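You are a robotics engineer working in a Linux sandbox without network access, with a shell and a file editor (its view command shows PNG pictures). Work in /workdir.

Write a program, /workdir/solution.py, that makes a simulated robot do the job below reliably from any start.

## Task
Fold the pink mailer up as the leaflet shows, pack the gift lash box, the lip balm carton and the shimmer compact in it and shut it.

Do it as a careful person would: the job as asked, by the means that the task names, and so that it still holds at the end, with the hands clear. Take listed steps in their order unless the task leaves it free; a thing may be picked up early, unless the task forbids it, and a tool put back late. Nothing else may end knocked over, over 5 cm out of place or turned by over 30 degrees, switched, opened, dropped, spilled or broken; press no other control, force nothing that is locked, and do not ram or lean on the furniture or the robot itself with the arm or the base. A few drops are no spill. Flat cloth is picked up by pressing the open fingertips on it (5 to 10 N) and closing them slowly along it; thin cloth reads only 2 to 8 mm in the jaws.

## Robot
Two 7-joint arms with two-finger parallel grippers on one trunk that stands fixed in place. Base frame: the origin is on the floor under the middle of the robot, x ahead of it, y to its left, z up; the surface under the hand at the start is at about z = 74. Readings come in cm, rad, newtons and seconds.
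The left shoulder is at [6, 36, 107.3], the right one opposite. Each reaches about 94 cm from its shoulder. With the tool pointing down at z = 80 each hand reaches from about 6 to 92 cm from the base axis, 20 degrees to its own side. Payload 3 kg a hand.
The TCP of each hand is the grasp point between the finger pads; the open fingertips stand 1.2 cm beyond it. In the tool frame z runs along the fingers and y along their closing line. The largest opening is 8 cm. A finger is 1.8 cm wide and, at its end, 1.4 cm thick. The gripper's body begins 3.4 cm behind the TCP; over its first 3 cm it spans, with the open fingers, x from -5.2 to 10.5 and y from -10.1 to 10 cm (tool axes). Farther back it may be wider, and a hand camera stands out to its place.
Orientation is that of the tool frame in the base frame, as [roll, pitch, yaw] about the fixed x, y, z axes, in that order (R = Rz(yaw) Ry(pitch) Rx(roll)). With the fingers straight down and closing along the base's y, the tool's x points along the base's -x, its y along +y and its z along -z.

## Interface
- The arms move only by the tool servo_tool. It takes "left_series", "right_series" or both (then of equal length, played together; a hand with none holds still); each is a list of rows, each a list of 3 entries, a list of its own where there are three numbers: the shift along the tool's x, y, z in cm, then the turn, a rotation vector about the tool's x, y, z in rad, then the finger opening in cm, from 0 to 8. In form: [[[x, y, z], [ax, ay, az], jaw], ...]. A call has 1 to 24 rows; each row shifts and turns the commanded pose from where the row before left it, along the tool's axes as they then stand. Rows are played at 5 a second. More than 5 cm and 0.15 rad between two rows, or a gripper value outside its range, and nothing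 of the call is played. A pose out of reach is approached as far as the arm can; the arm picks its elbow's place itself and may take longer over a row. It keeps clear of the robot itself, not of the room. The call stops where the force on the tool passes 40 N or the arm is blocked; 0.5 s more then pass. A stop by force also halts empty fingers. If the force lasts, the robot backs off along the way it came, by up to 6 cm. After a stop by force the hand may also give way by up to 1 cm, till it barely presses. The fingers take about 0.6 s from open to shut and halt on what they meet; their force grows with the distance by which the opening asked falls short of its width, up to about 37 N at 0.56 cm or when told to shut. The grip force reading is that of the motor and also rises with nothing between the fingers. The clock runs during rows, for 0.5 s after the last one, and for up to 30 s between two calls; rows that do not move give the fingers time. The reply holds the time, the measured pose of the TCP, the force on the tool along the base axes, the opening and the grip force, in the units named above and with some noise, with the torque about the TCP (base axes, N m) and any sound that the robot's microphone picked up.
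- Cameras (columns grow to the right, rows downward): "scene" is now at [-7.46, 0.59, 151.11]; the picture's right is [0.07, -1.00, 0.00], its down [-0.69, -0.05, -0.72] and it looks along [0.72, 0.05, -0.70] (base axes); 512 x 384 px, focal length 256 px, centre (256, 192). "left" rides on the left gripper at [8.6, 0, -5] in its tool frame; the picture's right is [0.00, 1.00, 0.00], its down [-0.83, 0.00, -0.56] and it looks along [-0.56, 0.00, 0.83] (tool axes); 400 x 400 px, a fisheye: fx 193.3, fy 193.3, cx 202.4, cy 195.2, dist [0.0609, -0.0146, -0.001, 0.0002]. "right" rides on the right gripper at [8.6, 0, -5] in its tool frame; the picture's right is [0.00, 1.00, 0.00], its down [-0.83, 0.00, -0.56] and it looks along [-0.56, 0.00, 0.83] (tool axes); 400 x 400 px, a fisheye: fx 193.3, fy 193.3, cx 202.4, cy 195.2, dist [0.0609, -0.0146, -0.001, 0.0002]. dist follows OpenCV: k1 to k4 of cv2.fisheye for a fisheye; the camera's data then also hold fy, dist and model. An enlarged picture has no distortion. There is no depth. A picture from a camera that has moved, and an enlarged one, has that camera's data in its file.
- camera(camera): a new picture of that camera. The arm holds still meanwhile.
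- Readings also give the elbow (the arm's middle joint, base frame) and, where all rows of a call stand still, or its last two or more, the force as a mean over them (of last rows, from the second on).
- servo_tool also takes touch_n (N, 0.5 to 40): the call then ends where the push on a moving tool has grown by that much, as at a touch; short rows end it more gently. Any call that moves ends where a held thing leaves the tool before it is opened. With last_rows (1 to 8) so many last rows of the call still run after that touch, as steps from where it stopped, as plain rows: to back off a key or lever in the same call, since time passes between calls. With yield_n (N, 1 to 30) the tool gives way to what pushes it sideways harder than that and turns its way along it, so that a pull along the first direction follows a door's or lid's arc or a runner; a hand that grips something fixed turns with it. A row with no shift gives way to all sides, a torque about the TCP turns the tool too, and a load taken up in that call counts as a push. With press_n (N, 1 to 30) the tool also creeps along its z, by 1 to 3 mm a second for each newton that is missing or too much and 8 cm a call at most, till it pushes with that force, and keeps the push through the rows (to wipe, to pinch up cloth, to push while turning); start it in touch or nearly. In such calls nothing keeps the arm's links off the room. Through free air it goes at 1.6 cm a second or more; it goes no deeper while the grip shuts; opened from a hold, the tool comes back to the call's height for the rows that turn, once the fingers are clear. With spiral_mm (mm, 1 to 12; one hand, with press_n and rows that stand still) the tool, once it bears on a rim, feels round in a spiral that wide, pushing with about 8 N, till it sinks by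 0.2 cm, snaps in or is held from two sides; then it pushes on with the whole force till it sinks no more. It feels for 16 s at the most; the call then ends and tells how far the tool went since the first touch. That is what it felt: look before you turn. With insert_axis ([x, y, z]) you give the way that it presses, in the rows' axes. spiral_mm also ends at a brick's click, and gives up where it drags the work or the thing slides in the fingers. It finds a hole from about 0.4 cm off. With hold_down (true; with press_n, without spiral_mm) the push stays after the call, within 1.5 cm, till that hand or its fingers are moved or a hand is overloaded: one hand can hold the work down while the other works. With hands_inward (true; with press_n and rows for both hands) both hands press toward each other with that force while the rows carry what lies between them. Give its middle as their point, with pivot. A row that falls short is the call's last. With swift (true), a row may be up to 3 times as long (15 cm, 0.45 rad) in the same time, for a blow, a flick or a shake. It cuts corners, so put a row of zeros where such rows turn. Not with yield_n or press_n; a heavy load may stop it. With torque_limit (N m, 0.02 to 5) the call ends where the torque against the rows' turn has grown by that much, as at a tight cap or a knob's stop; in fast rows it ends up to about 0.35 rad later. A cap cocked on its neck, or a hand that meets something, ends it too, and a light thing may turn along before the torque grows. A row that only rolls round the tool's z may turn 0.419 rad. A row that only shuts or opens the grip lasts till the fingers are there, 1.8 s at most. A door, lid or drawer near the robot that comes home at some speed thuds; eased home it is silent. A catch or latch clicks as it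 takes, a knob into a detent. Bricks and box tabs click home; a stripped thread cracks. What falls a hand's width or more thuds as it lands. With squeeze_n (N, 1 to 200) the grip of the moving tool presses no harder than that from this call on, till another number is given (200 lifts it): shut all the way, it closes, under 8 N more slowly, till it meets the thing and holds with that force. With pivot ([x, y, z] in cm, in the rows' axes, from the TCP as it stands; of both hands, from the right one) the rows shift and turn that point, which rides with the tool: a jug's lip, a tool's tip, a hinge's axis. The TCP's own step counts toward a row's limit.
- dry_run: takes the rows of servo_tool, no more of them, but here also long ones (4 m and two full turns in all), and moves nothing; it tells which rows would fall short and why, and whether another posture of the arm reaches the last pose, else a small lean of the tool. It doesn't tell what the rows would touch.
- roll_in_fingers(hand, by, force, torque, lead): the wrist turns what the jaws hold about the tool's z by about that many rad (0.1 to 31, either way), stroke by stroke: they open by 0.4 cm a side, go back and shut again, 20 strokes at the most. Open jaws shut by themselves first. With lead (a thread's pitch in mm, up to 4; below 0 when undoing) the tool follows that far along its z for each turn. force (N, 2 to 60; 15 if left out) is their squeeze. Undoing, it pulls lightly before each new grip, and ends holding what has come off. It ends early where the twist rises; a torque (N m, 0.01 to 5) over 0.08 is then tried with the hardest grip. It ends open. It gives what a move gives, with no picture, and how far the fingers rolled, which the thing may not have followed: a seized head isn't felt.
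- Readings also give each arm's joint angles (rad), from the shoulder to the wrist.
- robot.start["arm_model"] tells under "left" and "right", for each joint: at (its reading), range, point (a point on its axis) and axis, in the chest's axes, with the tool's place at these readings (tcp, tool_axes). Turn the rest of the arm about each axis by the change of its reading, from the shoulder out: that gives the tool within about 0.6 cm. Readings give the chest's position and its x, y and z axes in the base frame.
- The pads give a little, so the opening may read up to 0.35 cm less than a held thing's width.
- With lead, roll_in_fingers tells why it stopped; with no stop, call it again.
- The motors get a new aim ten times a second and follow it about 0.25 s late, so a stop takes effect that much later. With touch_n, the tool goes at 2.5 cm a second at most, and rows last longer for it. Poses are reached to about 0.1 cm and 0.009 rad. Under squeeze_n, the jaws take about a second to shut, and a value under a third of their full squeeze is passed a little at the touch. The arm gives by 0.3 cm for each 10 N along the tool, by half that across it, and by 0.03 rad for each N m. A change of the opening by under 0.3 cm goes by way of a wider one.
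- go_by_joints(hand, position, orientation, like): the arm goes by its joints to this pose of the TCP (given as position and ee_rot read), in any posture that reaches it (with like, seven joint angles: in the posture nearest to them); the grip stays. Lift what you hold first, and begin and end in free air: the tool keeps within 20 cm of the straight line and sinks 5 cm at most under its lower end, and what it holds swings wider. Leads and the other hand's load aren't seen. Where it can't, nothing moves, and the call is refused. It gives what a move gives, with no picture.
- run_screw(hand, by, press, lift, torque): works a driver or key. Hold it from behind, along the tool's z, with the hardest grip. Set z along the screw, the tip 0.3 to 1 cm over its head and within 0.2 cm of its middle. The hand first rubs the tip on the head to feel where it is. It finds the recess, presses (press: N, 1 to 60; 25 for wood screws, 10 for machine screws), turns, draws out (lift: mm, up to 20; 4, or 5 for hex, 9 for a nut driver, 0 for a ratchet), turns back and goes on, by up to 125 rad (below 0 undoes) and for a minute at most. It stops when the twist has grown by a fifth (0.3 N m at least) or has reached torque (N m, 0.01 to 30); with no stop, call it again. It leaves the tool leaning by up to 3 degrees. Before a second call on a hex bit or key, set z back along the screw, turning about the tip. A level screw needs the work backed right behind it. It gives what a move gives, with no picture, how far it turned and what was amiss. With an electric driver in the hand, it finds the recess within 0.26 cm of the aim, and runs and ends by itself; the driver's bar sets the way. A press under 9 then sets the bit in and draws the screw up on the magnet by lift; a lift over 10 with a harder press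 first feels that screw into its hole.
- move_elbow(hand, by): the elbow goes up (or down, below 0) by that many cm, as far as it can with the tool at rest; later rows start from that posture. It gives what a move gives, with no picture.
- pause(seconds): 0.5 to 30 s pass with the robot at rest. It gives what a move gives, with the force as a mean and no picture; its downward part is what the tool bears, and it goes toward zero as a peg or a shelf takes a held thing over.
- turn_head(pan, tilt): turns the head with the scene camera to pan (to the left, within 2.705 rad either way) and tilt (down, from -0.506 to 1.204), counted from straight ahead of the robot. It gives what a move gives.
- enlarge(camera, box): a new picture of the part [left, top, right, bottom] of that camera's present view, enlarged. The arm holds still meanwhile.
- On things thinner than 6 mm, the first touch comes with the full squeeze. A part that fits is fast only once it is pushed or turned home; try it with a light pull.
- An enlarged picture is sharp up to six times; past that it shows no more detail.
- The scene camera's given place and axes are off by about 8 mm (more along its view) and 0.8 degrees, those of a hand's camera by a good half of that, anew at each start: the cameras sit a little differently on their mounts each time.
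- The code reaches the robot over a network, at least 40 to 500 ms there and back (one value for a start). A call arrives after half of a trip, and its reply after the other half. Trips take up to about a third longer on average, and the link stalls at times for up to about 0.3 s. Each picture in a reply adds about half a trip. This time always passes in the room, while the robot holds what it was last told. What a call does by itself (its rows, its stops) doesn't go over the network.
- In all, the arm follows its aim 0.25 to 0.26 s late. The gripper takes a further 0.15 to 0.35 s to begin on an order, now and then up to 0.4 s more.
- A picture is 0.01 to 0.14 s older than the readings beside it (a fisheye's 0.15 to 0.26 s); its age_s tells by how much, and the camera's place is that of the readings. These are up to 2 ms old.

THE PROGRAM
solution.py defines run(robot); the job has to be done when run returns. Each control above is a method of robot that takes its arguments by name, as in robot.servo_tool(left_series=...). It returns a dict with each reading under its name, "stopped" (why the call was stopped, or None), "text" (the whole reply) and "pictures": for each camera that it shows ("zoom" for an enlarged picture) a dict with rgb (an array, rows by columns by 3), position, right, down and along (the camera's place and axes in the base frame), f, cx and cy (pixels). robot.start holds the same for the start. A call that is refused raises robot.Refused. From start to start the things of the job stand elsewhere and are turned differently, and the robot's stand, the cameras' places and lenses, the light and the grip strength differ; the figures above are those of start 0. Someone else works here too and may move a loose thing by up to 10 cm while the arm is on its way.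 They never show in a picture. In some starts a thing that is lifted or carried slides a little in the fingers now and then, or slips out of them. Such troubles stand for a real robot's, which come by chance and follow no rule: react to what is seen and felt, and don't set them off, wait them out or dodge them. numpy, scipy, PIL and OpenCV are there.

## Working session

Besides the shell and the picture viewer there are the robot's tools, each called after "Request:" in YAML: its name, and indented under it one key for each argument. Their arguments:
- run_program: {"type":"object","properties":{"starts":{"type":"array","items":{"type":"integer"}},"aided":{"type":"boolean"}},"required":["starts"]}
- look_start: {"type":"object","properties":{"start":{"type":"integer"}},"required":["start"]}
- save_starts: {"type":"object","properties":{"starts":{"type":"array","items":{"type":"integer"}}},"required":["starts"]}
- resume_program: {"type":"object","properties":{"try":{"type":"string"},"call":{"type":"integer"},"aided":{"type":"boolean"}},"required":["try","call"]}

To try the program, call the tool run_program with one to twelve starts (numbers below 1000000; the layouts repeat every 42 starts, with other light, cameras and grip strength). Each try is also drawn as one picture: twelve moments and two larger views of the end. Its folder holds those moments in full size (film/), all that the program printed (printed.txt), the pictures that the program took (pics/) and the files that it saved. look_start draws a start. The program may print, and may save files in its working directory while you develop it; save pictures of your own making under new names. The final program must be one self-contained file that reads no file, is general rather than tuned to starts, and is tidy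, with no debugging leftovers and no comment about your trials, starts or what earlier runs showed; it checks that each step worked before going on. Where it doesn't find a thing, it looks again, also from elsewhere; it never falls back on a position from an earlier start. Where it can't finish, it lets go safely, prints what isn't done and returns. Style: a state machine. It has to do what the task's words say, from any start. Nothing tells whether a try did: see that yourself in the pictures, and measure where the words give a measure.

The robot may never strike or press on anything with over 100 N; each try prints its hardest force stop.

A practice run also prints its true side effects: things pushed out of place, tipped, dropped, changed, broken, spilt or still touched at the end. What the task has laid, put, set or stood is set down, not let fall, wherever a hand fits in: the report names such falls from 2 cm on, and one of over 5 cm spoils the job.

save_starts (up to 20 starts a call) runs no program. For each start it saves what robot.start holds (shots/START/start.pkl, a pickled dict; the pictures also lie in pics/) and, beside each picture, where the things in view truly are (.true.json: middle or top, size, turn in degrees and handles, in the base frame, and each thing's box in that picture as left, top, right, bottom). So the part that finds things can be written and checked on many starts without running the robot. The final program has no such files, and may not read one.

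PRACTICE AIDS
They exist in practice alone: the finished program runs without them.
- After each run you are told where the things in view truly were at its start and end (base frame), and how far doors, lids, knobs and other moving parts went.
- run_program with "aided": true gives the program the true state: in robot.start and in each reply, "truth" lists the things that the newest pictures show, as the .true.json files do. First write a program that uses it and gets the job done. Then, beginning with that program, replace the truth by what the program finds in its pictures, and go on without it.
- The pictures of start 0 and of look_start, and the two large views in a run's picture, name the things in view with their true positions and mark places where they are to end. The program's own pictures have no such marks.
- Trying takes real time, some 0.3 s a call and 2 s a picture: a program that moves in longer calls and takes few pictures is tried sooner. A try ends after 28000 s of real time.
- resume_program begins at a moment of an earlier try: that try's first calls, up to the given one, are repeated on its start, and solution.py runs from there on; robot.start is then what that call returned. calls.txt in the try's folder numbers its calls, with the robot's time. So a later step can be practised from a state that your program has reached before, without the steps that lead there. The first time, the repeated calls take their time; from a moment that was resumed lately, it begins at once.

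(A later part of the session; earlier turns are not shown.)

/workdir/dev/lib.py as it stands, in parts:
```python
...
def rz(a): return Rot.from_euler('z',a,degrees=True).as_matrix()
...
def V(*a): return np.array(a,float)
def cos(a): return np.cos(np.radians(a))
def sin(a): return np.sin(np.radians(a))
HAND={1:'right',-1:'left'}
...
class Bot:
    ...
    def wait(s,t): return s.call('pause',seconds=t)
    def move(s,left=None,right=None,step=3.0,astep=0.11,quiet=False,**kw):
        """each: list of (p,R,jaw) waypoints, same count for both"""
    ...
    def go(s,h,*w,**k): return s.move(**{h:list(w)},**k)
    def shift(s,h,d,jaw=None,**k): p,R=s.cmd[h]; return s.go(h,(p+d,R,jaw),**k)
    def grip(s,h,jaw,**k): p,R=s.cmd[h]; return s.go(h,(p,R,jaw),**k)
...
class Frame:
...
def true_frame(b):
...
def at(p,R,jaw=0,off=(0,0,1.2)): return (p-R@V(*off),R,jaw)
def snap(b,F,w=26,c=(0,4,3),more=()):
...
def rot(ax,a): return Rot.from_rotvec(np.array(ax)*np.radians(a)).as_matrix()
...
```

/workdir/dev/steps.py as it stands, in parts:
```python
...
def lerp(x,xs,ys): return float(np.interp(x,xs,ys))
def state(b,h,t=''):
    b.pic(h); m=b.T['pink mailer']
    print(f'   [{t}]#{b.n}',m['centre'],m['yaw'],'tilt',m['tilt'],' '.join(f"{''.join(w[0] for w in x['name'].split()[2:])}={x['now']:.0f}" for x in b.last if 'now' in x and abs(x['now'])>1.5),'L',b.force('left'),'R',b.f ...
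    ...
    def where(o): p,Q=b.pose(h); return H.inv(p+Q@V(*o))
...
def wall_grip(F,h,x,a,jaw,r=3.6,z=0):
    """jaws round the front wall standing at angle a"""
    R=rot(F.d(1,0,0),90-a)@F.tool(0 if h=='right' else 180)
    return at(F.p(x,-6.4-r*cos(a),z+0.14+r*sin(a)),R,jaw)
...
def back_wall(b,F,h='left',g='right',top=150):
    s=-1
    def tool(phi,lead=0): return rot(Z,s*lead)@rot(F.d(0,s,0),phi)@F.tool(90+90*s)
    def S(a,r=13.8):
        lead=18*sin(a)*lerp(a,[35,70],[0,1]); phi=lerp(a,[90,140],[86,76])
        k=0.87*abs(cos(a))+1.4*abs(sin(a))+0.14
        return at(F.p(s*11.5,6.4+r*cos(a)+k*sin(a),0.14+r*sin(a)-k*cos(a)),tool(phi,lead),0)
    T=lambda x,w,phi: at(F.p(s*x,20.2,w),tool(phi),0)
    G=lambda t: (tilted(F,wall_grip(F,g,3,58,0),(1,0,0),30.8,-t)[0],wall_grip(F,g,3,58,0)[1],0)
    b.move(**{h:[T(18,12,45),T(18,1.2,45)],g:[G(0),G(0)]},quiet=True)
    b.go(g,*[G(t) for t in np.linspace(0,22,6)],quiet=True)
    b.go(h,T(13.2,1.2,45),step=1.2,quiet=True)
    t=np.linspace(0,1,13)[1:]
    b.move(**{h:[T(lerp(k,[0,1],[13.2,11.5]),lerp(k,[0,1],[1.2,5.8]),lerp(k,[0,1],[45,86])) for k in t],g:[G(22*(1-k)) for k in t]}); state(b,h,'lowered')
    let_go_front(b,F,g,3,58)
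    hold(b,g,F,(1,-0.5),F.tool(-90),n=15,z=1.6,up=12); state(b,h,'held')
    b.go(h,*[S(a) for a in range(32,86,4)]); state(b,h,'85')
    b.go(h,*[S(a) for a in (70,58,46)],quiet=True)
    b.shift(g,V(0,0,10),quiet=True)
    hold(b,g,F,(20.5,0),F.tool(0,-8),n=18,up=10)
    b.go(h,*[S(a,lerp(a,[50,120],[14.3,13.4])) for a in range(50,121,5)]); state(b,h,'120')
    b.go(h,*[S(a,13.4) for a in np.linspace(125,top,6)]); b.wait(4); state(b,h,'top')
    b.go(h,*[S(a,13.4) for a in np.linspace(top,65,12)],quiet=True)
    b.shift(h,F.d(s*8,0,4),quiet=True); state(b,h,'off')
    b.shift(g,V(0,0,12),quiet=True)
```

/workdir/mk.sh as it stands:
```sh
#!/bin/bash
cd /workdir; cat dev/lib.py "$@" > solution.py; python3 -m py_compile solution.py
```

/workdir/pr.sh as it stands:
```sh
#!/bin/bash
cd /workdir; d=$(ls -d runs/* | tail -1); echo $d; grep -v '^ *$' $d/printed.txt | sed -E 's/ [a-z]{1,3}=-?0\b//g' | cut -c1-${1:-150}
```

```bash
cd /workdir
cat > dev/geo.py <<'E'
exec(open('/workdir/dev/lib.py').read()); exec(open('/workdir/dev/steps.py').read())
import cv2
def rect(a,b,c,d): return [(a,c),(b,c),(b,d),(a,d)]
PAN={'floor':(None,None,None,rect(-10.33,10.33,-6.4,6.4)),
 'fw':('floor',(0,-6.4),(-1,0),rect(-10,10,-12.7,-6.4)),'bw':('floor',(0,6.4),(1,0),rect(-10,10,6.4,12.7)),
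 'l':('bw',(0,12.7),(1,0),rect(-9.22,9.22,12.7,25.16)),'tf':('l',(0,25.16),(1,0),[(-8.7,25.16),(8.7,25.16),(8.7,29.3),(7.2,30.8),(-7.2,30.8),(-8.7,29.3)])}
for s,n in((1,'r'),(-1,'l')):
    m=lambda P:[(s*x,y) for x,y in P]
    PAN[n+'fe']=('fw',(10*s,0),(0,-s),m([(10,-6.7),(10,-12.55),(13.6,-12.3),(15.9,-11),(15.9,-7.1)]))
    PAN[n+'be']=('bw',(10*s,0),(0,-s),m([(10,6.7),(10,12.55),(13.6,12.3),(15.9,11),(15.9,7.1)]))
    PAN[n+'ow']=('floor',(10.33*s,0),(0,-s),m(rect(10.33,16.63,-6.55,6.55)))
    PAN[n+'wt']=(n+'ow',(16.63*s,0),(0,-s),m(rect(16.63,17.31,-6.2,6.2)))
    PAN[n+'iw']=(n+'wt',(17.31*s,0),(0,-s),m([(17.31,-6.2),(23.52,-5.9),(23.52,5.9),(17.31,6.2)]))
    PAN[n+'lw']=('l',(9.22*s,0),(0,-s),m([(9.22,12.8),(11.3,13.6),(13.3,15.5),(14.6,18.1),(14.6,22.7),(9.22,24.5)]))
def samp(P):
    P=np.array(P,float); out=[]
    for a,b in zip(P,np.roll(P,-1,0)): out+=list(np.linspace(a,b,int(np.linalg.norm(b-a)/0.3)+2))
    for x in np.arange(P[:,0].min(),P[:,0].max(),0.5):
        for y in np.arange(P[:,1].min(),P[:,1].max(),0.5):
            if cv2.pointPolygonTest(P.astype('f4'),(x,y),False)>0: out.append((x,y))
    return np.c_[np.array(out),np.full(len(out),0.14)]
PTS={n:samp(p[3]) for n,p in PAN.items()}
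def blank(**A):
    T={};out={}
    for n,(par,pv,ax,_) in PAN.items():
        if par is None: T[n]=(np.eye(3),np.zeros(3))
        else:
            Q=rot((*ax,0),A.get(n,0)); c=V(*pv,0.14); R,t=T[par]; T[n]=(R@Q,R@(c-Q@c)+t)
        out[n]=PTS[n]@T[n][0].T+T[n][1]
    return out
def boxes(w):
    B={'body':(-2.2,2.2,-10.2,10.2,-6,-3.4),'body2':(-3.1,3.1,-9.8,9.8,-10.3,-6),'block':(-5.2,-3,-2.5,2.5,-9.5,-4.5),'cam':(3,10.5,-2.2,2.2,-7,-3.3),'wrist':(-4.6,4.6,-4.6,4.6,-32,-10.3)}
    for s in(1,-1):
        B['tip%+d'%s]=(-.87,.87,*sorted((s*w/2,s*(w/2+1.4))),-.6,1.2); B['base%+d'%s]=(-1.05,1.05,*sorted((s*(w/2+.5),s*(w/2+2.6))),-3.4,-1.4)
    return B
def sd(q,b):
    b=np.array(b).reshape(3,2); d=np.abs(q-b.mean(1))-(b[:,1]-b[:,0])/2
    return (np.linalg.norm(np.maximum(d,0),axis=1)+np.minimum(d.max(1),0)).min()
def hand_pts(w):
    p,R,j=w; out={}
    for n,b in boxes(j).items():
        g=np.stack(np.meshgrid(*[np.linspace(b[i],b[i+1],int((b[i+1]-b[i])/1)+2) for i in(0,2,4)]),-1).reshape(-1,3); out[n]=g@R.T+p
    return out
def check(w,B,other=None,lim=1.0,t=''):
    p,R,j=w; res=[]; O=dict(B)
    if other is not None: O.update({'o_'+k:v for k,v in hand_pts(other).items()})
    for n,b in boxes(j).items():
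        for k,P in O.items():
            d=sd((P-p)@R,b)
            if d<lim: res.append((d,f'{n}/{k}'))
    for n,P in hand_pts(w).items():
        if P[:,2].min()<lim: res.append((P[:,2].min(),n+'/table'))
    print(t,' '.join(f'{k}={d:.1f}' for d,k in sorted(res)[:7]))
F0=Frame(0,0,0,0)
E
cat >> dev/steps.py <<'E'
def lean(F,cam,out=0,back=0,s=1):
    """hand heading cam, leaning toward the side s and toward the lid"""
    t=F.d(-back,s*out,0); return Rot.from_rotvec(np.radians(t)).as_matrix()@F.tool(cam)
def support(R,n,jaw=0):
    """tool point of the fingertips that leads along n"""
    m=R.T@n; return V(0.87*np.clip(m[0]*6,-1,1),(1.4+jaw/2)*np.clip(m[1]*6,-1,1),1.2)
def ear_pose(F,s,side,wall,a,r=4.5):
    """closed fingers on the outer face of an ear at angle a; side +1 back, -1 front"""
    up=F.d(0,side*cos(wall),sin(wall)); inw=F.d(0,-side*sin(wall),cos(wall)); out=F.d(s,0,0)
    d=out*cos(a)+inw*sin(a); n=inw*cos(a)-out*sin(a)
    if side<0: R=lean(F,90-90*s,lerp(a,[0,90,145],[8,8,14]),-6,s)
    else: R=lean(F,90-90*s-s*lerp(a,[0,40,90],[0,15,70]),lerp(a,[0,40,90,125],[36,30,12,8]),lerp(a,[0,40,90],[0,-8,-14]),s)
    c=F.p(10*s,6.4*side,0.14)+up*3.2+d*r-n*0.14
    o=support(R,n); c=c+d*0
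    return at(c-n*(n@(R@(o-V(0,0,1.2)))),R,0)
def grip_pose(F,s,x=6,a=87,jaw=0,roll=0,z=0):
    """the hand of side s round the front wall; roll raises the other side of the blank"""
    p,R,j=wall_grip(F,HAND[s],s*x,a,jaw,z=z); Q=rot(F.d(0,s,0),roll); c=F.p(s*10.33,0,0)
    return c+Q@(p-c),Q@R,j
def side_pose(F,s,u,w,phi,jaw=0,y=-1,off=1.4):
    """inner finger's sole at u outside the outer wall's hinge, height w; off: from its pad inward"""
    R=lean(F,-90,phi,0,s); sy=-np.sign(R[:,1]@F.d(s,0,0))
    return at(F.p(s*(10.33+u),y,w),R,jaw,(0,sy*(jaw/2+off),1.2))
E
cat > /tmp/t.py <<'E'
exec(open('/workdir/dev/geo.py').read())
g=grip_pose(F0,1)
for bw in (78,88):
  for a in (-15,0,20,40,60,90,120): check(ear_pose(F0,-1,1,bw,a),blank(fw=87,bw=bw,l=1,lbe=max(a,0)),g,t=f'back {bw} {a}')
for a in (-15,0,45,90,120,145): check(ear_pose(F0,-1,-1,87,a),blank(fw=87,bw=84,l=1,lbe=62,lfe=max(a,0)),g,t=f'front {a}')
E
python3 /tmp/t.py
```

```text
back 78 -15 block/llw=-0.7 base-1/lbe=-0.1 cam/table=0.2 tip-1/lbe=0.8
back 78 0 block/llw=-0.3 tip-1/lbe=-0.1 base-1/lbe=0.4 cam/table=0.4
back 78 20 block/llw=-0.3 tip-1/lbe=0.1 base-1/lbe=0.6
back 78 40 tip-1/lbe=0.2 block/llw=0.3 base-1/lbe=0.8
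back 78 60 tip-1/lbe=0.2 block/llw=0.6 base-1/lbe=1.0
back 78 90 cam/lfe=0.1 tip-1/lbe=0.2
back 78 120 cam/lfe=-0.1 tip-1/lbe=0.3 cam/fw=0.4
back 88 -15 block/llw=0.0 base-1/lbe=0.3 cam/table=0.7
back 88 0 block/llw=-0.4 tip-1/lbe=0.1 base-1/lbe=0.6 cam/table=0.8
back 88 20 block/llw=-0.4 tip-1/lbe=0.2 base-1/lbe=0.8
back 88 40 block/llw=-0.5 tip-1/lbe=0.2
back 88 60 block/llw=-0.4 tip-1/lbe=0.2
back 88 90 cam/lfe=-0.4 tip-1/lbe=0.2 block/llw=0.5 base-1/lbe=0.9
back 88 120 cam/lfe=-0.6 cam/fw=0.2 tip-1/lbe=0.3 block/llw=0.7
front -15 base+1/lfe=0.4
front 0 tip+1/lfe=0.1 base+1/lfe=0.2
front 45 tip+1/lfe=0.2 base+1/lfe=0.8
front 90 body/llw=-0.3 tip+1/lfe=0.2 tip-1/lfe=0.2 base-1/lfe=0.3 body/l=0.3 body2/llw=0.6 body2/l=0.7
front 120 body/llw=-0.4 body/l=-0.4 base-1/lfe=-0.1 tip-1/lfe=0.3 body2/llw=0.3 body2/l=0.5 tip+1/lfe=0.9
front 145 base-1/lfe=-0.3 body/llw=0.1 body/l=0.2 tip-1/lfe=0.2 body/fw=0.7 body/lfe=0.9 body2/llw=1.0
```

```bash
cd /workdir && python3 - <<'E'
s=open('/workdir/dev/steps.py').read()
a=s.index("def support"); b=s.index("def grip_pose")
s=s[:a]+'''def ear_pose(F,s,side,wall,a,r=4.6):
    """a fingertip on the outer face of an ear at angle a; side +1 back, -1 front"""
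    up=F.d(0,side*cos(wall),sin(wall)); inw=F.d(0,-side*sin(wall),cos(wall)); out=F.d(s,0,0)
    d=out*cos(a)+inw*sin(a); n=inw*cos(a)-out*sin(a)
    if side<0: R=lean(F,90-90*s+s*-lerp(a,[30,110],[0,45]),8,lerp(a,[30,110],[-6,-14]),s); jaw=0; y=0; wide=1.4
    else:
        R=lean(F,90-90*s,lerp(a,[20,100],[24,6]),lerp(a,[20,100],[-4,-14]),s); jaw=5.5; wide=0.7
        y=np.sign(R[:,1]@F.d(0,1,0))*(jaw/2+0.7)
    reach=0.87*abs(n@R[:,0])+wide*abs(n@R[:,1])
    return at(F.p(10*s,6.4*side,0.14)+up*3.5+d*r-n*(0.14+reach),R,jaw,(0,y,1.2))
'''+s[b:]
open('/workdir/dev/steps.py','w').write(s)
E
python3 /tmp/t.py
cat > /tmp/t2.py <<'E'
exec(open('/workdir/dev/geo.py').read())
g=grip_pose(F0,1); A=dict(fw=87,bw=83,l=1,lbe=62,lfe=82)
def chain(o,t):
    P=V(0,0.14)+6.3*V(cos(o),sin(o))+0.68*V(cos(o+t/2),sin(o+t/2)); return P,V(cos(o+t),sin(o+t))
for o,t,rr,phi,jaw,off in [(36,4,3.4,50,0,1.4),(60,4,3.4,40,0,1.4),(90,4,3.4,28,0,1.4),(90,30,3.4,24,0,1.4),(90,60,3.6,22,0,1.4),(90,90,3.6,20,0,1.4),(90,90,3.6,20,3.5,1.4),(90,110,3.2,15,3.5,0.7),(90,135,3.5,6,3.6,0),(90,180,4.0,0,0.9,0)]:
    P,d=chain(o,t); c=P+rr*d+0.14*V(d[1],-d[0])
    check(side_pose(F0,-1,c[0],c[1],phi,jaw,off=off),blank(low=o,lwt=t/2,liw=t/2,**A),g,t=f'{o} {t} {c}')
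E
python3 /tmp/t2.py
```

```text
back 78 -15 body2/llw=-0.0 wrist/llw=0.1 block/llw=0.6 tip+1/lbe=0.9 body/llw=0.9
back 78 0 tip+1/lbe=-0.2 body2/llw=0.2 base+1/lbe=0.8
back 78 20 tip+1/lbe=0.0 body2/llw=0.2 base+1/lbe=0.9
back 78 40 body2/llw=-0.5 body/llw=0.0 tip+1/lbe=0.1
back 78 60 body/llw=-1.0 body2/llw=-0.1 tip+1/lbe=0.2
back 78 90 base-1/lfe=-0.1 tip+1/lbe=0.2 body/llw=0.2 base-1/fw=0.2 body/l=0.6 body/lfe=0.7 body/fw=0.8
back 78 120 base-1/fw=-0.2 base-1/lfe=-0.1 tip+1/lbe=0.2 body/fw=0.4 body/llw=0.4 body/lfe=0.5 body/l=0.5
back 88 -15 block/llw=-0.5 body2/llw=-0.1 wrist/llw=0.0 body/llw=0.8
back 88 0 tip+1/lbe=-0.0 body2/llw=0.3 wrist/llw=0.5 block/llw=0.7 base+1/lbe=0.9
back 88 20 tip+1/lbe=0.2 body2/llw=0.3 wrist/llw=0.8
back 88 40 body2/llw=-0.5 tip+1/lbe=0.2 body/llw=0.2
back 88 60 body2/llw=-1.4 body/llw=-1.1 tip+1/lbe=0.2 base-1/lfe=0.6 body/lfe=0.8
back 88 90 base-1/lfe=-0.7 body/llw=-0.7 body2/llw=0.1 tip+1/lbe=0.2 body/lfe=0.2 base-1/fw=0.2 body2/l=0.3
back 88 120 base-1/fw=-0.8 body/l=-0.6 body/llw=-0.6 body/fw=-0.2 base-1/lfe=-0.1 body/lfe=-0.1 tip+1/lbe=0.2
front -15 base+1/lfe=0.6
front 0 tip+1/lfe=0.1 base+1/lfe=0.5
front 45 tip+1/lfe=0.2 tip-1/lfe=1.0
front 90 base-1/lfe=0.1 tip-1/lfe=0.1 tip+1/lfe=0.9
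front 120 base-1/lfe=-0.2 tip-1/lfe=0.2 cam/fw=0.9
front 145 base-1/lfe=-0.1 tip-1/lfe=0.1 body2/o_block=0.1 body/o_block=0.2 cam/fw=0.6 cam/lfe=0.8 base-1/fw=0.8
36 4 [8.33 6.34] base-1/liw=-0.2 tip-1/liw=0.1 body/table=0.4
60 4 [5.09 9.19] base-1/liw=-0.1 tip-1/liw=0.2
90 4 [-0.12 10.52] tip-1/liw=0.2 base-1/liw=0.5
90 30 [-1.75 10.11] tip-1/liw=0.2 tip+1/liw=1.0
90 60 [-3.39  8.95] tip-1/liw=0.2 tip+1/liw=0.3 tip+1/lwt=1.0
90 90 [-4.08  7.06] tip+1/liw=-0.5 tip-1/liw=-0.2 tip+1/lwt=0.6
90 90 [-4.08  7.06] tip-1/liw=-0.2 tip+1/lfe=0.1 tip+1/low=0.5 tip+1/lwt=0.9
90 110 [-3.61  5.87] tip-1/liw=-0.2 tip+1/lfe=0.0 tip+1/low=0.5 tip+1/lwt=0.9
90 135 [-3.2   4.32] tip+1/lfe=-0.1 tip-1/liw=0.3 tip+1/low=0.4 body2/o_block=0.9 tip+1/lwt=0.9
90 180 [-0.82  2.44] tip+1/lfe=-0.4 tip+1/low=0.1 base+1/lfe=0.1 tip-1/liw=0.1 cam/liw=0.5 cam/lwt=0.5 cam/low=0.5
```

```bash
cd /workdir && cat > /tmp/t3.py <<'E'
exec(open('/workdir/dev/geo.py').read())
import itertools
s=-1
def pose(R,side,wall,a,r,hz):
    up=V(0,side*cos(wall),sin(wall)); inw=V(0,-side*sin(wall),cos(wall)); out=V(s,0,0)
    d=out*cos(a)+inw*sin(a); n=inw*cos(a)-out*sin(a)
    c=V(10*s,6.4*side,0.14)+up*hz+d*r-n*0.14
    m=R.T@n; o=V(0.87*np.sign(m[0]),1.4*np.sign(m[1]),1.2)
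    return c-n*(n@(R@(o-V(0,0,1.2))))-R@V(0,0,1.2),R,0
BX={k:v for k,v in boxes(0).items() if k[:3] not in('tip','bas')}
CO=np.array([[x,y,z] for b in BX.values() for x in b[:2] for y in b[2:4] for z in b[4:]])
for side,As in((1,(-12,0,25,50,75,100,120)),(-1,(-12,20,60,100,140))):
  Bs={}
  for bw in(78,86):
    for a in As:
        B=blank(fw=87,bw=bw,l=1,lbe=max(a,0) if side>0 else 0,lfe=82 if side>0 else max(a,0))
        P=np.vstack([v for k,v in B.items() if k[0]!='r']+list(hand_pts(grip_pose(F0,1)).values())); Bs[bw,a]=P[(P[:,0]<6)&(P[:,2]>0.5)][::2]
  res=[]
  for phi,az,roll,r,hz in itertools.product((0,15,30,45,55,65,75,85),(-45,-30,-15,0,15,30),(-90,-60,-40,-20,0,20,90,180),(3,4.2),(3.3,4.8)):
    R=rz(az)@rot(V(0,s,0),phi)@F0.tool(0)@rz(roll); m=9
    for (bw,a),P in Bs.items():
        p,_,_=pose(R,side,bw if side>0 else 87,a,r,hz)
        m=min(m,(CO@R.T+p)[:,2].min()-0.3)
        if m<0.2: break
        q=(P-p)@R; m=min(m,min(sd(q,b) for b in BX.values()))
        if m<0.2: break
    res.append((round(m,2),phi,az,roll,r,hz,np.round(R[:,2],1),np.round(R[:,0],1)))
  res.sort(key=lambda x:-x[0])
  for x in res[:8]: print(side,*x)
E
time python3 /tmp/t3.py
```

```text
1 0.37 75 15 0 4.2 4.8 [ 0.9  0.2 -0.3] [0.2 0.1 1. ]
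1 0.2 45 0 -90 4.2 4.8 [ 0.7  0.  -0.7] [0. 1. 0.]
1 0.2 45 0 90 4.2 4.8 [ 0.7  0.  -0.7] [ 0. -1.  0.]
1 0.2 45 30 -90 3 4.8 [ 0.6  0.4 -0.7] [-0.5  0.9  0. ]
1 0.2 45 30 90 3 4.8 [ 0.6  0.4 -0.7] [ 0.5 -0.9  0. ]
1 0.19 45 -15 -90 3 4.8 [ 0.7 -0.2 -0.7] [0.3 1.  0. ]
1 0.19 45 -15 90 3 4.8 [ 0.7 -0.2 -0.7] [-0.3 -1.   0. ]
1 0.19 65 -45 -20 4.2 4.8 [ 0.6 -0.6 -0.4] [ 0.5 -0.   0.9]
-1 2.84 30 -15 90 3 4.8 [ 0.5 -0.1 -0.9] [-0.3 -1.   0. ]
-1 2.7 30 0 90 3 4.8 [ 0.5  0.  -0.9] [ 0. -1.  0.]
-1 2.33 30 -15 90 4.2 4.8 [ 0.5 -0.1 -0.9] [-0.3 -1.   0. ]
-1 2.3 30 15 90 3 4.8 [ 0.5  0.1 -0.9] [ 0.3 -1.   0. ]
-1 2.17 45 15 -20 3 4.8 [ 0.7  0.2 -0.7] [0.6 0.5 0.7]
-1 2.12 55 15 -20 3 4.8 [ 0.8  0.2 -0.6] [0.4 0.5 0.8]
-1 2.11 30 0 90 4.2 4.8 [ 0.5  0.  -0.9] [ 0. -1.  0.]
-1 2.1 30 30 -20 3 4.8 [ 0.4  0.2 -0.9] [0.5 0.7 0.5]
real	0m18.225s
user	0m18.259s
sys	0m0.087s
```

```bash
cd /workdir && cat > /tmp/t4.py <<'E'
src=open('/tmp/t3.py').read(); exec(src[:src.index('for side,As in')])
As=(-12,10,30,50,70,95,120); side=1
def clear(R,a,r,hz):
    m=9
    for bw in(78,86):
        p,_,_=pose(R,side,bw,a,r,hz); m=min(m,(CO@R.T+p)[:,2].min()+0.1)
        if m<0: return -1
        q=(Bs[bw,a]-p)@R; m=min(m,min(sd(q,b) for b in BX.values()))
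    return m
Bs={}
for bw in(78,86):
    for a in As:
        B=blank(fw=87,bw=bw,l=1,lbe=max(a,0),lfe=82)
        P=np.vstack([v for k,v in B.items() if k[0]!='r']+list(hand_pts(grip_pose(F0,1)).values())); Bs[bw,a]=P[(P[:,0]<6)&(P[:,2]>0.5)][::3]
G=list(itertools.product((15,30,45,55,65,75,85),(-45,-30,-15,0,15,30,45),(-90,-60,-40,-20,0,20,40,60,90,120,150,180)))
Rs=[rz(az)@rot(V(0,s,0),phi)@F0.tool(0)@rz(roll) for phi,az,roll in G]
Q=Rot.from_matrix(Rs).as_quat(); D=2*np.degrees(np.arccos(np.clip(np.abs(Q@Q.T),0,1)))
for r,hz in((4.2,4.6),(4.2,3.6)):
  C=np.array([[clear(R,a,r,hz) for R in Rs] for a in As])
  for lim in(16,26):
    val=np.minimum(C[0],2); bk=[]
    for i in range(1,len(As)):
        M=np.where(D<=lim,np.minimum(val[:,None],C[i][None,:])-D*0.001+0.001*C[i][None,:],-9); bk.append(M.argmax(0)); val=M.max(0)
    k=val.argmax(); path=[k]
    for x in bk[::-1]: k=x[k]; path.append(k)
    print(r,hz,lim,[(G[k],round(float(C[i][k]),1)) for i,k in enumerate(path[::-1])])
E
time python3 /tmp/t4.py
```

```text
4.2 4.6 16 [((75, 0, 0), 0.7), ((75, 0, 0), 1.0), ((75, 0, 0), 1.3), ((75, 0, 0), 1.1), ((75, 0, 0), 1.5), ((85, 0, 0), 0.4), ((85, 0, 0), 0.4)]
4.2 4.6 26 [((65, 0, -20), 1.1), ((75, 0, 0), 1.0), ((75, 0, 0), 1.3), ((75, 0, 0), 1.1), ((75, 0, 0), 1.5), ((85, 0, 0), 0.4), ((85, 0, 0), 0.4)]
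4.2 3.6 16 [((45, 45, -40), -0.0), ((30, 45, -40), 0.0), ((30, 30, -60), 0.3), ((30, 45, -60), 0.7), ((30, 15, -90), -0.0), ((45, 15, -90), 0.2), ((45, 30, -90), 0.2)]
4.2 3.6 26 [((45, -45, 40), 0.5), ((45, -30, 40), 0.7), ((55, -30, 20), 0.9), ((65, -15, 20), 0.9), ((65, 0, 20), 0.8), ((75, 0, 0), 0.6), ((75, 0, 0), 0.5)]
real	0m11.783s
user	0m11.855s
sys	0m0.139s
```

```bash
cd /workdir
python3 - <<'E'
s=open('/workdir/dev/steps.py').read()
s=s.replace("top=150","top=158").replace("for a in (70,58,46)","for a in (70,55,42,34)").replace("for a in range(50,121,5)]); state(b,h,'120')","for a in range(40,121,5)],quiet=True)")
s=s.replace("; state(b,h,'lowered')","").replace("z=1.6,up=12); state(b,h,'held')","z=1.2,up=12)").replace("; state(b,h,'85')","").replace("b.wait(4); state(b,h,'top')","b.wait(5)").replace("; state(b,h,'off')","")
a=s.index("def ear_pose"); b=s.index("def grip_pose")
s=s[:a]+'''def ear_pose(F,s,side,wall,a):
    """a nearly level fingertip on the outer face of an ear at angle a; side +1 back, -1 front"""
    up=F.d(0,side*cos(wall),sin(wall)); inw=F.d(0,-side*sin(wall),cos(wall)); out=F.d(s,0,0)
    d=out*cos(a)+inw*sin(a); n=inw*cos(a)-out*sin(a)
    R=rot(Z,-s*(15 if side<0 else 3))@rot(F.d(0,s,0),76)@F.tool(90+90*s)
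    c=F.p(10*s,6.4*side,0.14)+up*4.6+d*lerp(a,[30,110],[4,3.2])-n*0.14
    m=R.T@n; o=V(0.87*np.clip(m[0]*8,-1,1),1.4*np.clip(m[1]*3,-1,1),0)
    return at(c-n*(n@(R@o)),R,0)
'''+s[b:]
s+='''def take_front(b,F,s,a=55,x=6):
    g=HAND[s]
    b.go(g,grip_pose(F,s,x,a,5,z=10),wall_grip(F,g,s*x,a,5,7.5),quiet=True)
    b.go(g,grip_pose(F,s,x,a,5),step=1,quiet=True); b.grip(g,0,quiet=True)
    b.go(g,*[grip_pose(F,s,x,t) for t in np.linspace(a,87,7)[1:]],grip_pose(F,s,x,z=-0.25))
def ears(b,F,s,bw):
    h=HAND[s]
    for side,wall,top,back in((-1,87,146,70),(1,bw,122,50)):
        P=lambda a: ear_pose(F,s,side,wall,a)
        p,R,_=P(-14); out=F.d(s*4,0,0)
        b.go(h,(p+out+V(0,0,3),R,0),(p+out,R,0),quiet=True)
        b.go(h,P(-14),*[P(a) for a in np.linspace(-5,top,18)]); b.wait(3); state(b,h,'ear')
        p,R,_=P(back)
        b.go(h,*[P(a) for a in np.linspace(top,back,7)[1:]],(p+F.d(s*8,0,0),R,0),quiet=True)
def chain(o,t,r):
    """point of the inner wall's outer face, r from its hinge; outer wall at o, both top creases together at t"""
    d=V(cos(o+t),sin(o+t))
    return V(0,0.14)+6.3*V(cos(o),sin(o))+0.68*V(cos(o+t/2),sin(o+t/2))+r*d+0.14*V(d[1],-d[0])
def side_up(b,F,s):
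    h=HAND[s]; g=HAND[-s]; rho=17
    def under(ro,o,phi,lap,gap=0):
        e=V(20.66,0)+chain(o,0,6.2); e=V(e[0]*cos(ro)-e[1]*sin(ro),e[0]*sin(ro)+e[1]*cos(ro))-V(20.66,0)
        return side_pose(F,s,e[0]-lap*sin(phi)+gap,e[1]-lap*cos(phi),phi)
    p,R,_=under(rho,0,45,2.2,3)
    b.go(h,(p+V(0,0,4),R,0),(p,R,0),quiet=True)
    b.go(g,*[grip_pose(F,-s,roll=a) for a in np.linspace(0,rho,6)]); state(b,h,'rolled')
    b.go(h,under(rho,0,45,2.2,0.3),step=1,quiet=True)
    K=np.linspace(0,1,13)[1:]
    b.move(**{h:[under(rho*(1-k),48*k,45-4*k,2.2+0.6*k) for k in K],g:[grip_pose(F,-s,roll=rho*(1-k),z=-0.5*k) for k in K]}); state(b,h,'unrolled')
    b.go(h,*[side_pose(F,s,*chain(o,6,3.4),lerp(o,[48,90],[41,26])) for o in np.linspace(52,90,9)]); state(b,h,'up')
    b.go(h,*[side_pose(F,s,*chain(90,t,3.6),lerp(t,[0,60,90],[26,18,6])) for t in np.linspace(12,88,12)]); state(b,h,'level')
    c=chain(90,88,3.6)
    b.go(h,*[side_pose(F,s,*c,lerp(j,[0,4],[6,14]),j) for j in (1,2,3,4)],quiet=True); state(b,h,'open')
    def down(t,r,off,phi,gap): c=chain(90,t,r); return side_pose(F,s,*c,phi,(-c[0]-off*cos(phi)+gap)/cos(phi),off=off)
    b.go(h,*[down(t,lerp(t,[90,140],[3.0,3.7]),lerp(t,[90,112],[0.8,0]),lerp(t,[90,140],[14,4]),lerp(t,[90,120],[1.0,0.3])) for t in np.linspace(95,140,10)]); state(b,h,'down')
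    b.go(h,*[down(t,lerp(t,[140,165],[3.7,4.0]),0,0,0.2) for t in np.linspace(145,175,7)]); state(b,h,'near')
    b.grip(h,0); b.wait(1); state(b,h,'shut')
    b.grip(h,3); b.shift(h,V(0,0,8),quiet=True); state(b,h,'off')
'''
open('/workdir/dev/steps.py','w').write(s)
E
cat > /tmp/t.py <<'E'
exec(open('/workdir/dev/geo.py').read())
g=grip_pose(F0,1)
for a in (-14,0,45,90,120,146): check(ear_pose(F0,-1,-1,87,a),blank(fw=87,bw=84,l=1,lfe=max(a,0)),g,t=f'front {a}')
for a in (-14,0,30,60,90,122): check(ear_pose(F0,-1,1,82,a),blank(fw=87,bw=82,l=1,lfe=82,lbe=max(a,0)),g,t=f'back {a}')
E
python3 /tmp/t.py
cat > dev/e11.py <<'E'
def run_(robot):
    b=Bot(robot); G=Frame(47,24,-90)
    back_wall(b,G); b.shift('left',V(0,5,6),quiet=True); snap(b,G); F=true_frame(b); print(F,b.n)
    take_front(b,F,1); state(b,'left','taken'); ears(b,F,-1,82); snap(b,F,16,(-6,0,4)); print(b.n)
    side_up(b,F,-1); snap(b,F,16,(-6,0,4))
E
./mk.sh dev/steps.py dev/e11.py
```

```text
front -14 block/table=0.9
front 0 tip-1/lfe=0.2 block/table=1.0
front 45 tip-1/lfe=0.2 tip+1/lfe=0.9
front 90 tip+1/lfe=0.2 tip-1/lfe=0.5
front 120 tip+1/lfe=0.2
front 146 base+1/fw=-0.1 base+1/lfe=-0.1 tip+1/lfe=0.1
back -14 base+1/lbe=0.1 block/table=0.7 cam/llw=0.7 block/liw=0.8 tip+1/lbe=0.8
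back 0 tip+1/lbe=0.1 base+1/lbe=0.6 block/liw=0.7 block/table=0.8
back 30 tip+1/lbe=0.2 block/liw=1.0
back 60 tip+1/lbe=0.2 tip-1/lbe=0.9
back 90 tip+1/lbe=0.1 tip-1/lbe=0.2
back 122 tip-1/lbe=0.3 body/llw=0.5 tip+1/lbe=0.8
```

Request:
resume_program:
  try: "runs/031_start1"
  call: 23
  aided: true

```text
start 1: the program ran to its end; ended at 200 s after 64 calls; force stops 0; side effects: pr box front is still touched; picture: runs/033_start1/film.png
truly, at the start (base frame, cm): pink mailer middle [55.9, 10.0, 74.1], turned -86.0 degrees; gift lash box middle [69.8, -24.9, 75.4], turned -7.0 degrees; pink mailer inside top [56.3, 10.0, 74.3], turned -86.0 degrees; lip balm carton middle [61.1, -23.9, 75.4], turned -7.0 degrees; shimmer compact middle [52.4, -22.8, 75.4], turned -97.0 degrees; pink mailer left back ear middle [64.3, 23.5, 74.1], turned to 0.0 degrees (shut 90.0, open 0.0); pink mailer left lid wing middle [74.1, 23.0, 74.1], turned to 0.0 degrees (shut 90.0, open 0.0); pink mailer left outer wall middle [54.9, 23.4, 74.1], turned to 0.0 degrees (shut 90.0, open 0.0); pink mailer left wall top middle [54.6, 26.9, 74.1], turned to 0.0 degrees (shut 90.0, open 0.0); pink mailer left inner wall middle [54.4, 30.3, 74.1], turned to 0.0 degrees (shut 90.0, open 0.0); pink mailer back wall middle [65.5, 10.7, 74.1], turned to -0.0 degrees (shut 90.0, open 0.0); pink mailer lid middle [74.8, 11.5, 74.1], turned to 0.0 degrees (shut 90.0, open 0.0); gift board middle [61.1, -23.9, 74.3], turned -97.0 degrees; pink mailer left front ear middle [45.6, 22.1, 74.1], turned to -0.0 degrees (shut 90.0, open 0.0); pink mailer tuck flap middle [83.8, 12.2, 74.1], turned to -0.0 degrees (shut 90.0, open 0.0); pink mailer front wall middle [46.5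, 9.2, 74.1], turned to 0.0 degrees (shut 90.0, open 0.0)
truly, at the end (base frame, cm): pink mailer middle [46.5, 23.3, 74.1], turned -90.0 degrees; gift lash box middle [69.8, -24.9, 75.4], turned -7.0 degrees; pink mailer inside top [46.9, 23.3, 74.3], turned -90.0 degrees; lip balm carton middle [61.1, -23.9, 75.4], turned -7.0 degrees; shimmer compact middle [52.4, -22.8, 75.4], turned -97.0 degrees; pink mailer front wall middle [39.9, 23.3, 77.3], turned to 86.3 degrees (shut 90.0, open 0.0); pink mailer right front ear middle [39.9, 10.4, 77.2], turned to -0.0 degrees (shut 90.0, open 0.0); pink mailer left front ear middle [42.7, 33.6, 77.4], turned to 84.1 degrees (shut 90.0, open 0.0); pink mailer left lid wing middle [54.7, 34.8, 86.6], turned to 10.1 degrees (shut 90.0, open 0.0); pink mailer left back ear middle [51.4, 35.0, 77.6], turned to 52.6 degrees (shut 90.0, open 0.0); pink mailer right outer wall middle [46.5, 9.8, 74.2], turned to 0.2 degrees (shut 90.0, open 0.0); pink mailer left outer wall middle [46.5, 36.8, 74.2], turned to 0.3 degrees (shut 90.0, open 0.0); pink mailer left wall top middle [46.5, 40.3, 74.2], turned to 0.3 degrees (shut 90.0, open 0.0); pink mailer right wall top middle [46.6, 6.3, 74.2], turned to 1.1 degrees (shut 90.0, open 0.0); pink mailer lid middle [55.1, 23.3, 86.5], turned to 7.6 degrees (shut 90.0, open 0.0); pink mailer back wall middle [53.7, 23.3, 77.2], turned to 76.0 degrees (shut 90.0, open 0.0)
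truly, parts that move: pink mailer left back ear turns from 90 (shut) to 0 (open) degrees: 0 at the start, -6.8 to 94 on the way, 52.6 at the end; pink mailer left lid wing turns from 90 (shut) to 0 (open) degrees: 0 at the start, 0 to 24.8 on the way, 10.1 at the end; pink mailer left outer wall turns from 90 (shut) to 0 (open) degrees: 0 at the start, 0 to 0.6 on the way, 0.3 at the end; pink mailer left wall top turns from 90 (shut) to 0 (open) degrees: 0 at the start, 0 to 0.3 on the way, 0.3 at the end; pink mailer left inner wall turns from 90 (shut) to 0 (open) degrees: 0 at the start, 0 to 0.2 on the way, 0.2 at the end; pink mailer back wall turns from 90 (shut) to 0 (open) degrees: -0 at the start, -0 to 114.9 on the way, 76 at the end; pink mailer lid turns from 90 (shut) to 0 (open) degrees: 0 at the start, 0 to 20.3 on the way, 7.6 at the end; pink mailer left front ear turns from 90 (shut) to 0 (open) degrees: -0 at the start, -0 to 147.2 on the way, 84.1 at the end
```

```bash
cd /workdir; ./pr.sh 190
```

```text
runs/033_start1
#5 t=77.9 l e [-0.04  0.02 -0.  ] 0.5d F [-1.0, 1.0, -0.7] w 0.02 
#5 t=77.9 r e [ 0.16 -0.17  0.07] 0.2d F [0.0, -0.3, 0.3] w 0.24 
#10 t=89.8 r e [ 0.38 -0.   -0.89] 0.3d F [0.3, -0.4, 14.5] w 8.0 
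#11 t=93.4 l e [0.02 0.08 0.11] 0.3d F [1.0, -0.5, -1.5] w 0.02 
#13 t=97.5 r e [-0.23 -0.11 -1.02] 0.2d F [-0.6, 1.0, 0.2] w 8.01 
#16 t=105.9 r e [0.21 0.19 0.  ] 0.2d F [0.2, 0.6, 18.7] w 7.97 
#18 t=112.1 l e [-0.07 -0.04  0.09] 0.3d F [2.4, -0.1, 1.5] w 0.02 
   snap#25 [46.2, 23.4, 74.1] -89.0 tilt 0 rbe=-1 llw=10 l=8 bw=80 fw=50
Frame(46.20,23.36,-89.50) 25
#26 t=129.4 r e [-0.41 -0.09 -0.99] 0.4d F [0.2, 0.0, 0.7] w 5.01 
#29 t=135.2 r e [ 0.19 -0.1   0.34] 0.5d F [-0.9, 0.0, 5.0] w 0.27 
   [taken]#30 [46.5, 23.3, 74.2] -90.0 tilt 0 fw=86 bw=75 l=8 llw=10 L [ 1.   0.  -0.2] R [-0.9  0.   5. ]
#32 t=143.5 l e [-0.02  0.11  0.15] 0.4d F [0.0, 1.2, 0.4] w 0.02 
   [ear]#34 [46.4, 23.3, 74.1] -90.0 tilt 0 lfe=146 fw=86 llw=10 bw=75 L [1.3 0.5 1.1] R [-0.8 -1.1  3.2]
#37 t=157.4 l e [0.05 0.45 0.13] 1.3d F [-0.4, 7.8, 1.7] w 0.02 
   [ear]#39 [46.8, 22.9, 74.2] -92.0 tilt 0 lbe=94 fw=86 lfe=84 llw=25 bw=89 l=7 L [0.6 6.9 1.6] R [ 0.5 -4.4  6.4]
   snap#41 [46.5, 23.2, 74.1] -90.0 tilt 0 fw=86 lbe=53 llw=10 bw=80 lfe=84
41
#43 t=171.1 r e [0.19 0.06 0.28] 0.9d F [0.3, 0.8, 4.6] w 0.26 
   [rolled]#44 [46.5, 22.4, 76.5] -90.0 tilt 9 fw=86 row=2 rwt=6 bw=79 lbe=53 L [0.2 1.2 1.3] R [0.3 0.8 4.6]
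#46 t=176.2 l e [-0.06  0.11  0.14] 0.2d F [-1.1, -0.5, 0.3] w 0.02 
#46 t=176.2 r e [ 0.24 -0.07  0.49] 1.5d F [-1.0, -1.9, 7.6] w 0.27 
   [unrolled]#47 [46.5, 23.3, 74.1] -90.0 tilt 0 fw=86 lfe=84 lbe=53 llw=10 bw=76 L [-1.1 -0.5  0.3] R [-1.  -1.9  7.6]
#48 t=179.3 l e [-0.11  0.11  0.13] 0.1d F [-0.6, 0.7, 0.3] w 0.02 
   [up]#49 [46.5, 23.3, 74.1] -90.0 tilt 0 fw=86 lfe=84 lbe=53 llw=10 bw=76 L [-0.6  0.7  0.3] R [ 0.4 -0.8  7.2]
#50 t=184.0 l e [-0.12  0.06  0.2 ] 0.5d F [-0.1, 0.0, -0.3] w 0.02 
   [level]#51 [46.5, 23.3, 74.1] -90.0 tilt 0 lfe=84 fw=86 lbe=53 llw=10 bw=76 l=8 L [-0.1  0.  -0.3] R [-0.2 -1.8  7.5]
   [open]#53 [46.5, 23.3, 74.1] -90.0 tilt 0 lfe=84 fw=86 lbe=53 llw=10 bw=76 L [ 0.   0.  -0.3] R [ 0.3 -1.7  9.3]
#54 t=189.8 l e [-0.07  0.09  0.06] 0.5d F [-0.3, -0.1, -0.1] w 3.47 
   [down]#55 [46.5, 23.3, 74.1] -90.0 tilt 0 lfe=84 fw=86 lbe=53 llw=10 bw=76 L [-0.3 -0.1 -0.1] R [-0.4  0.1  8. ]
#56 t=192.4 l e [-0.08  0.1   0.13] 0.6d F [0.1, 0.2, 1.3] w 1.34 
   [near]#57 [46.5, 23.3, 74.1] -90.0 tilt 0 lfe=85 fw=86 lbe=53 llw=10 bw=76 L [0.1 0.2 1.3] R [-0.5 -0.6  6.3]
#58 t=194.1 l e [-0.08  0.13  0.17] 0.4d F [-0.6, 1.2, 1.3] w 0.26 
   [shut]#60 [46.5, 23.3, 74.1] -90.0 tilt 0 lfe=90 fw=86 lbe=53 llw=10 bw=76 L [0.1 0.6 1.2] R [ 0.  -1.4  9.9]
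#61 t=197.7 l e [-0.1   0.13  0.18] 0.3d F [0.0, -0.5, -0.1] w 2.92 
   [off]#63 [46.5, 23.3, 74.1] -90.0 tilt 0 fw=86 lfe=84 llw=10 lbe=53 l=8 bw=76 L [ 0.1  0.2 -0.5] R [ 0.1 -1.2  7.5]
   snap#64 [46.5, 23.3, 74.2] -90.0 tilt 0 fw=86 lfe=84 llw=10 lbe=53 rwt=1 l=8 bw=76
```

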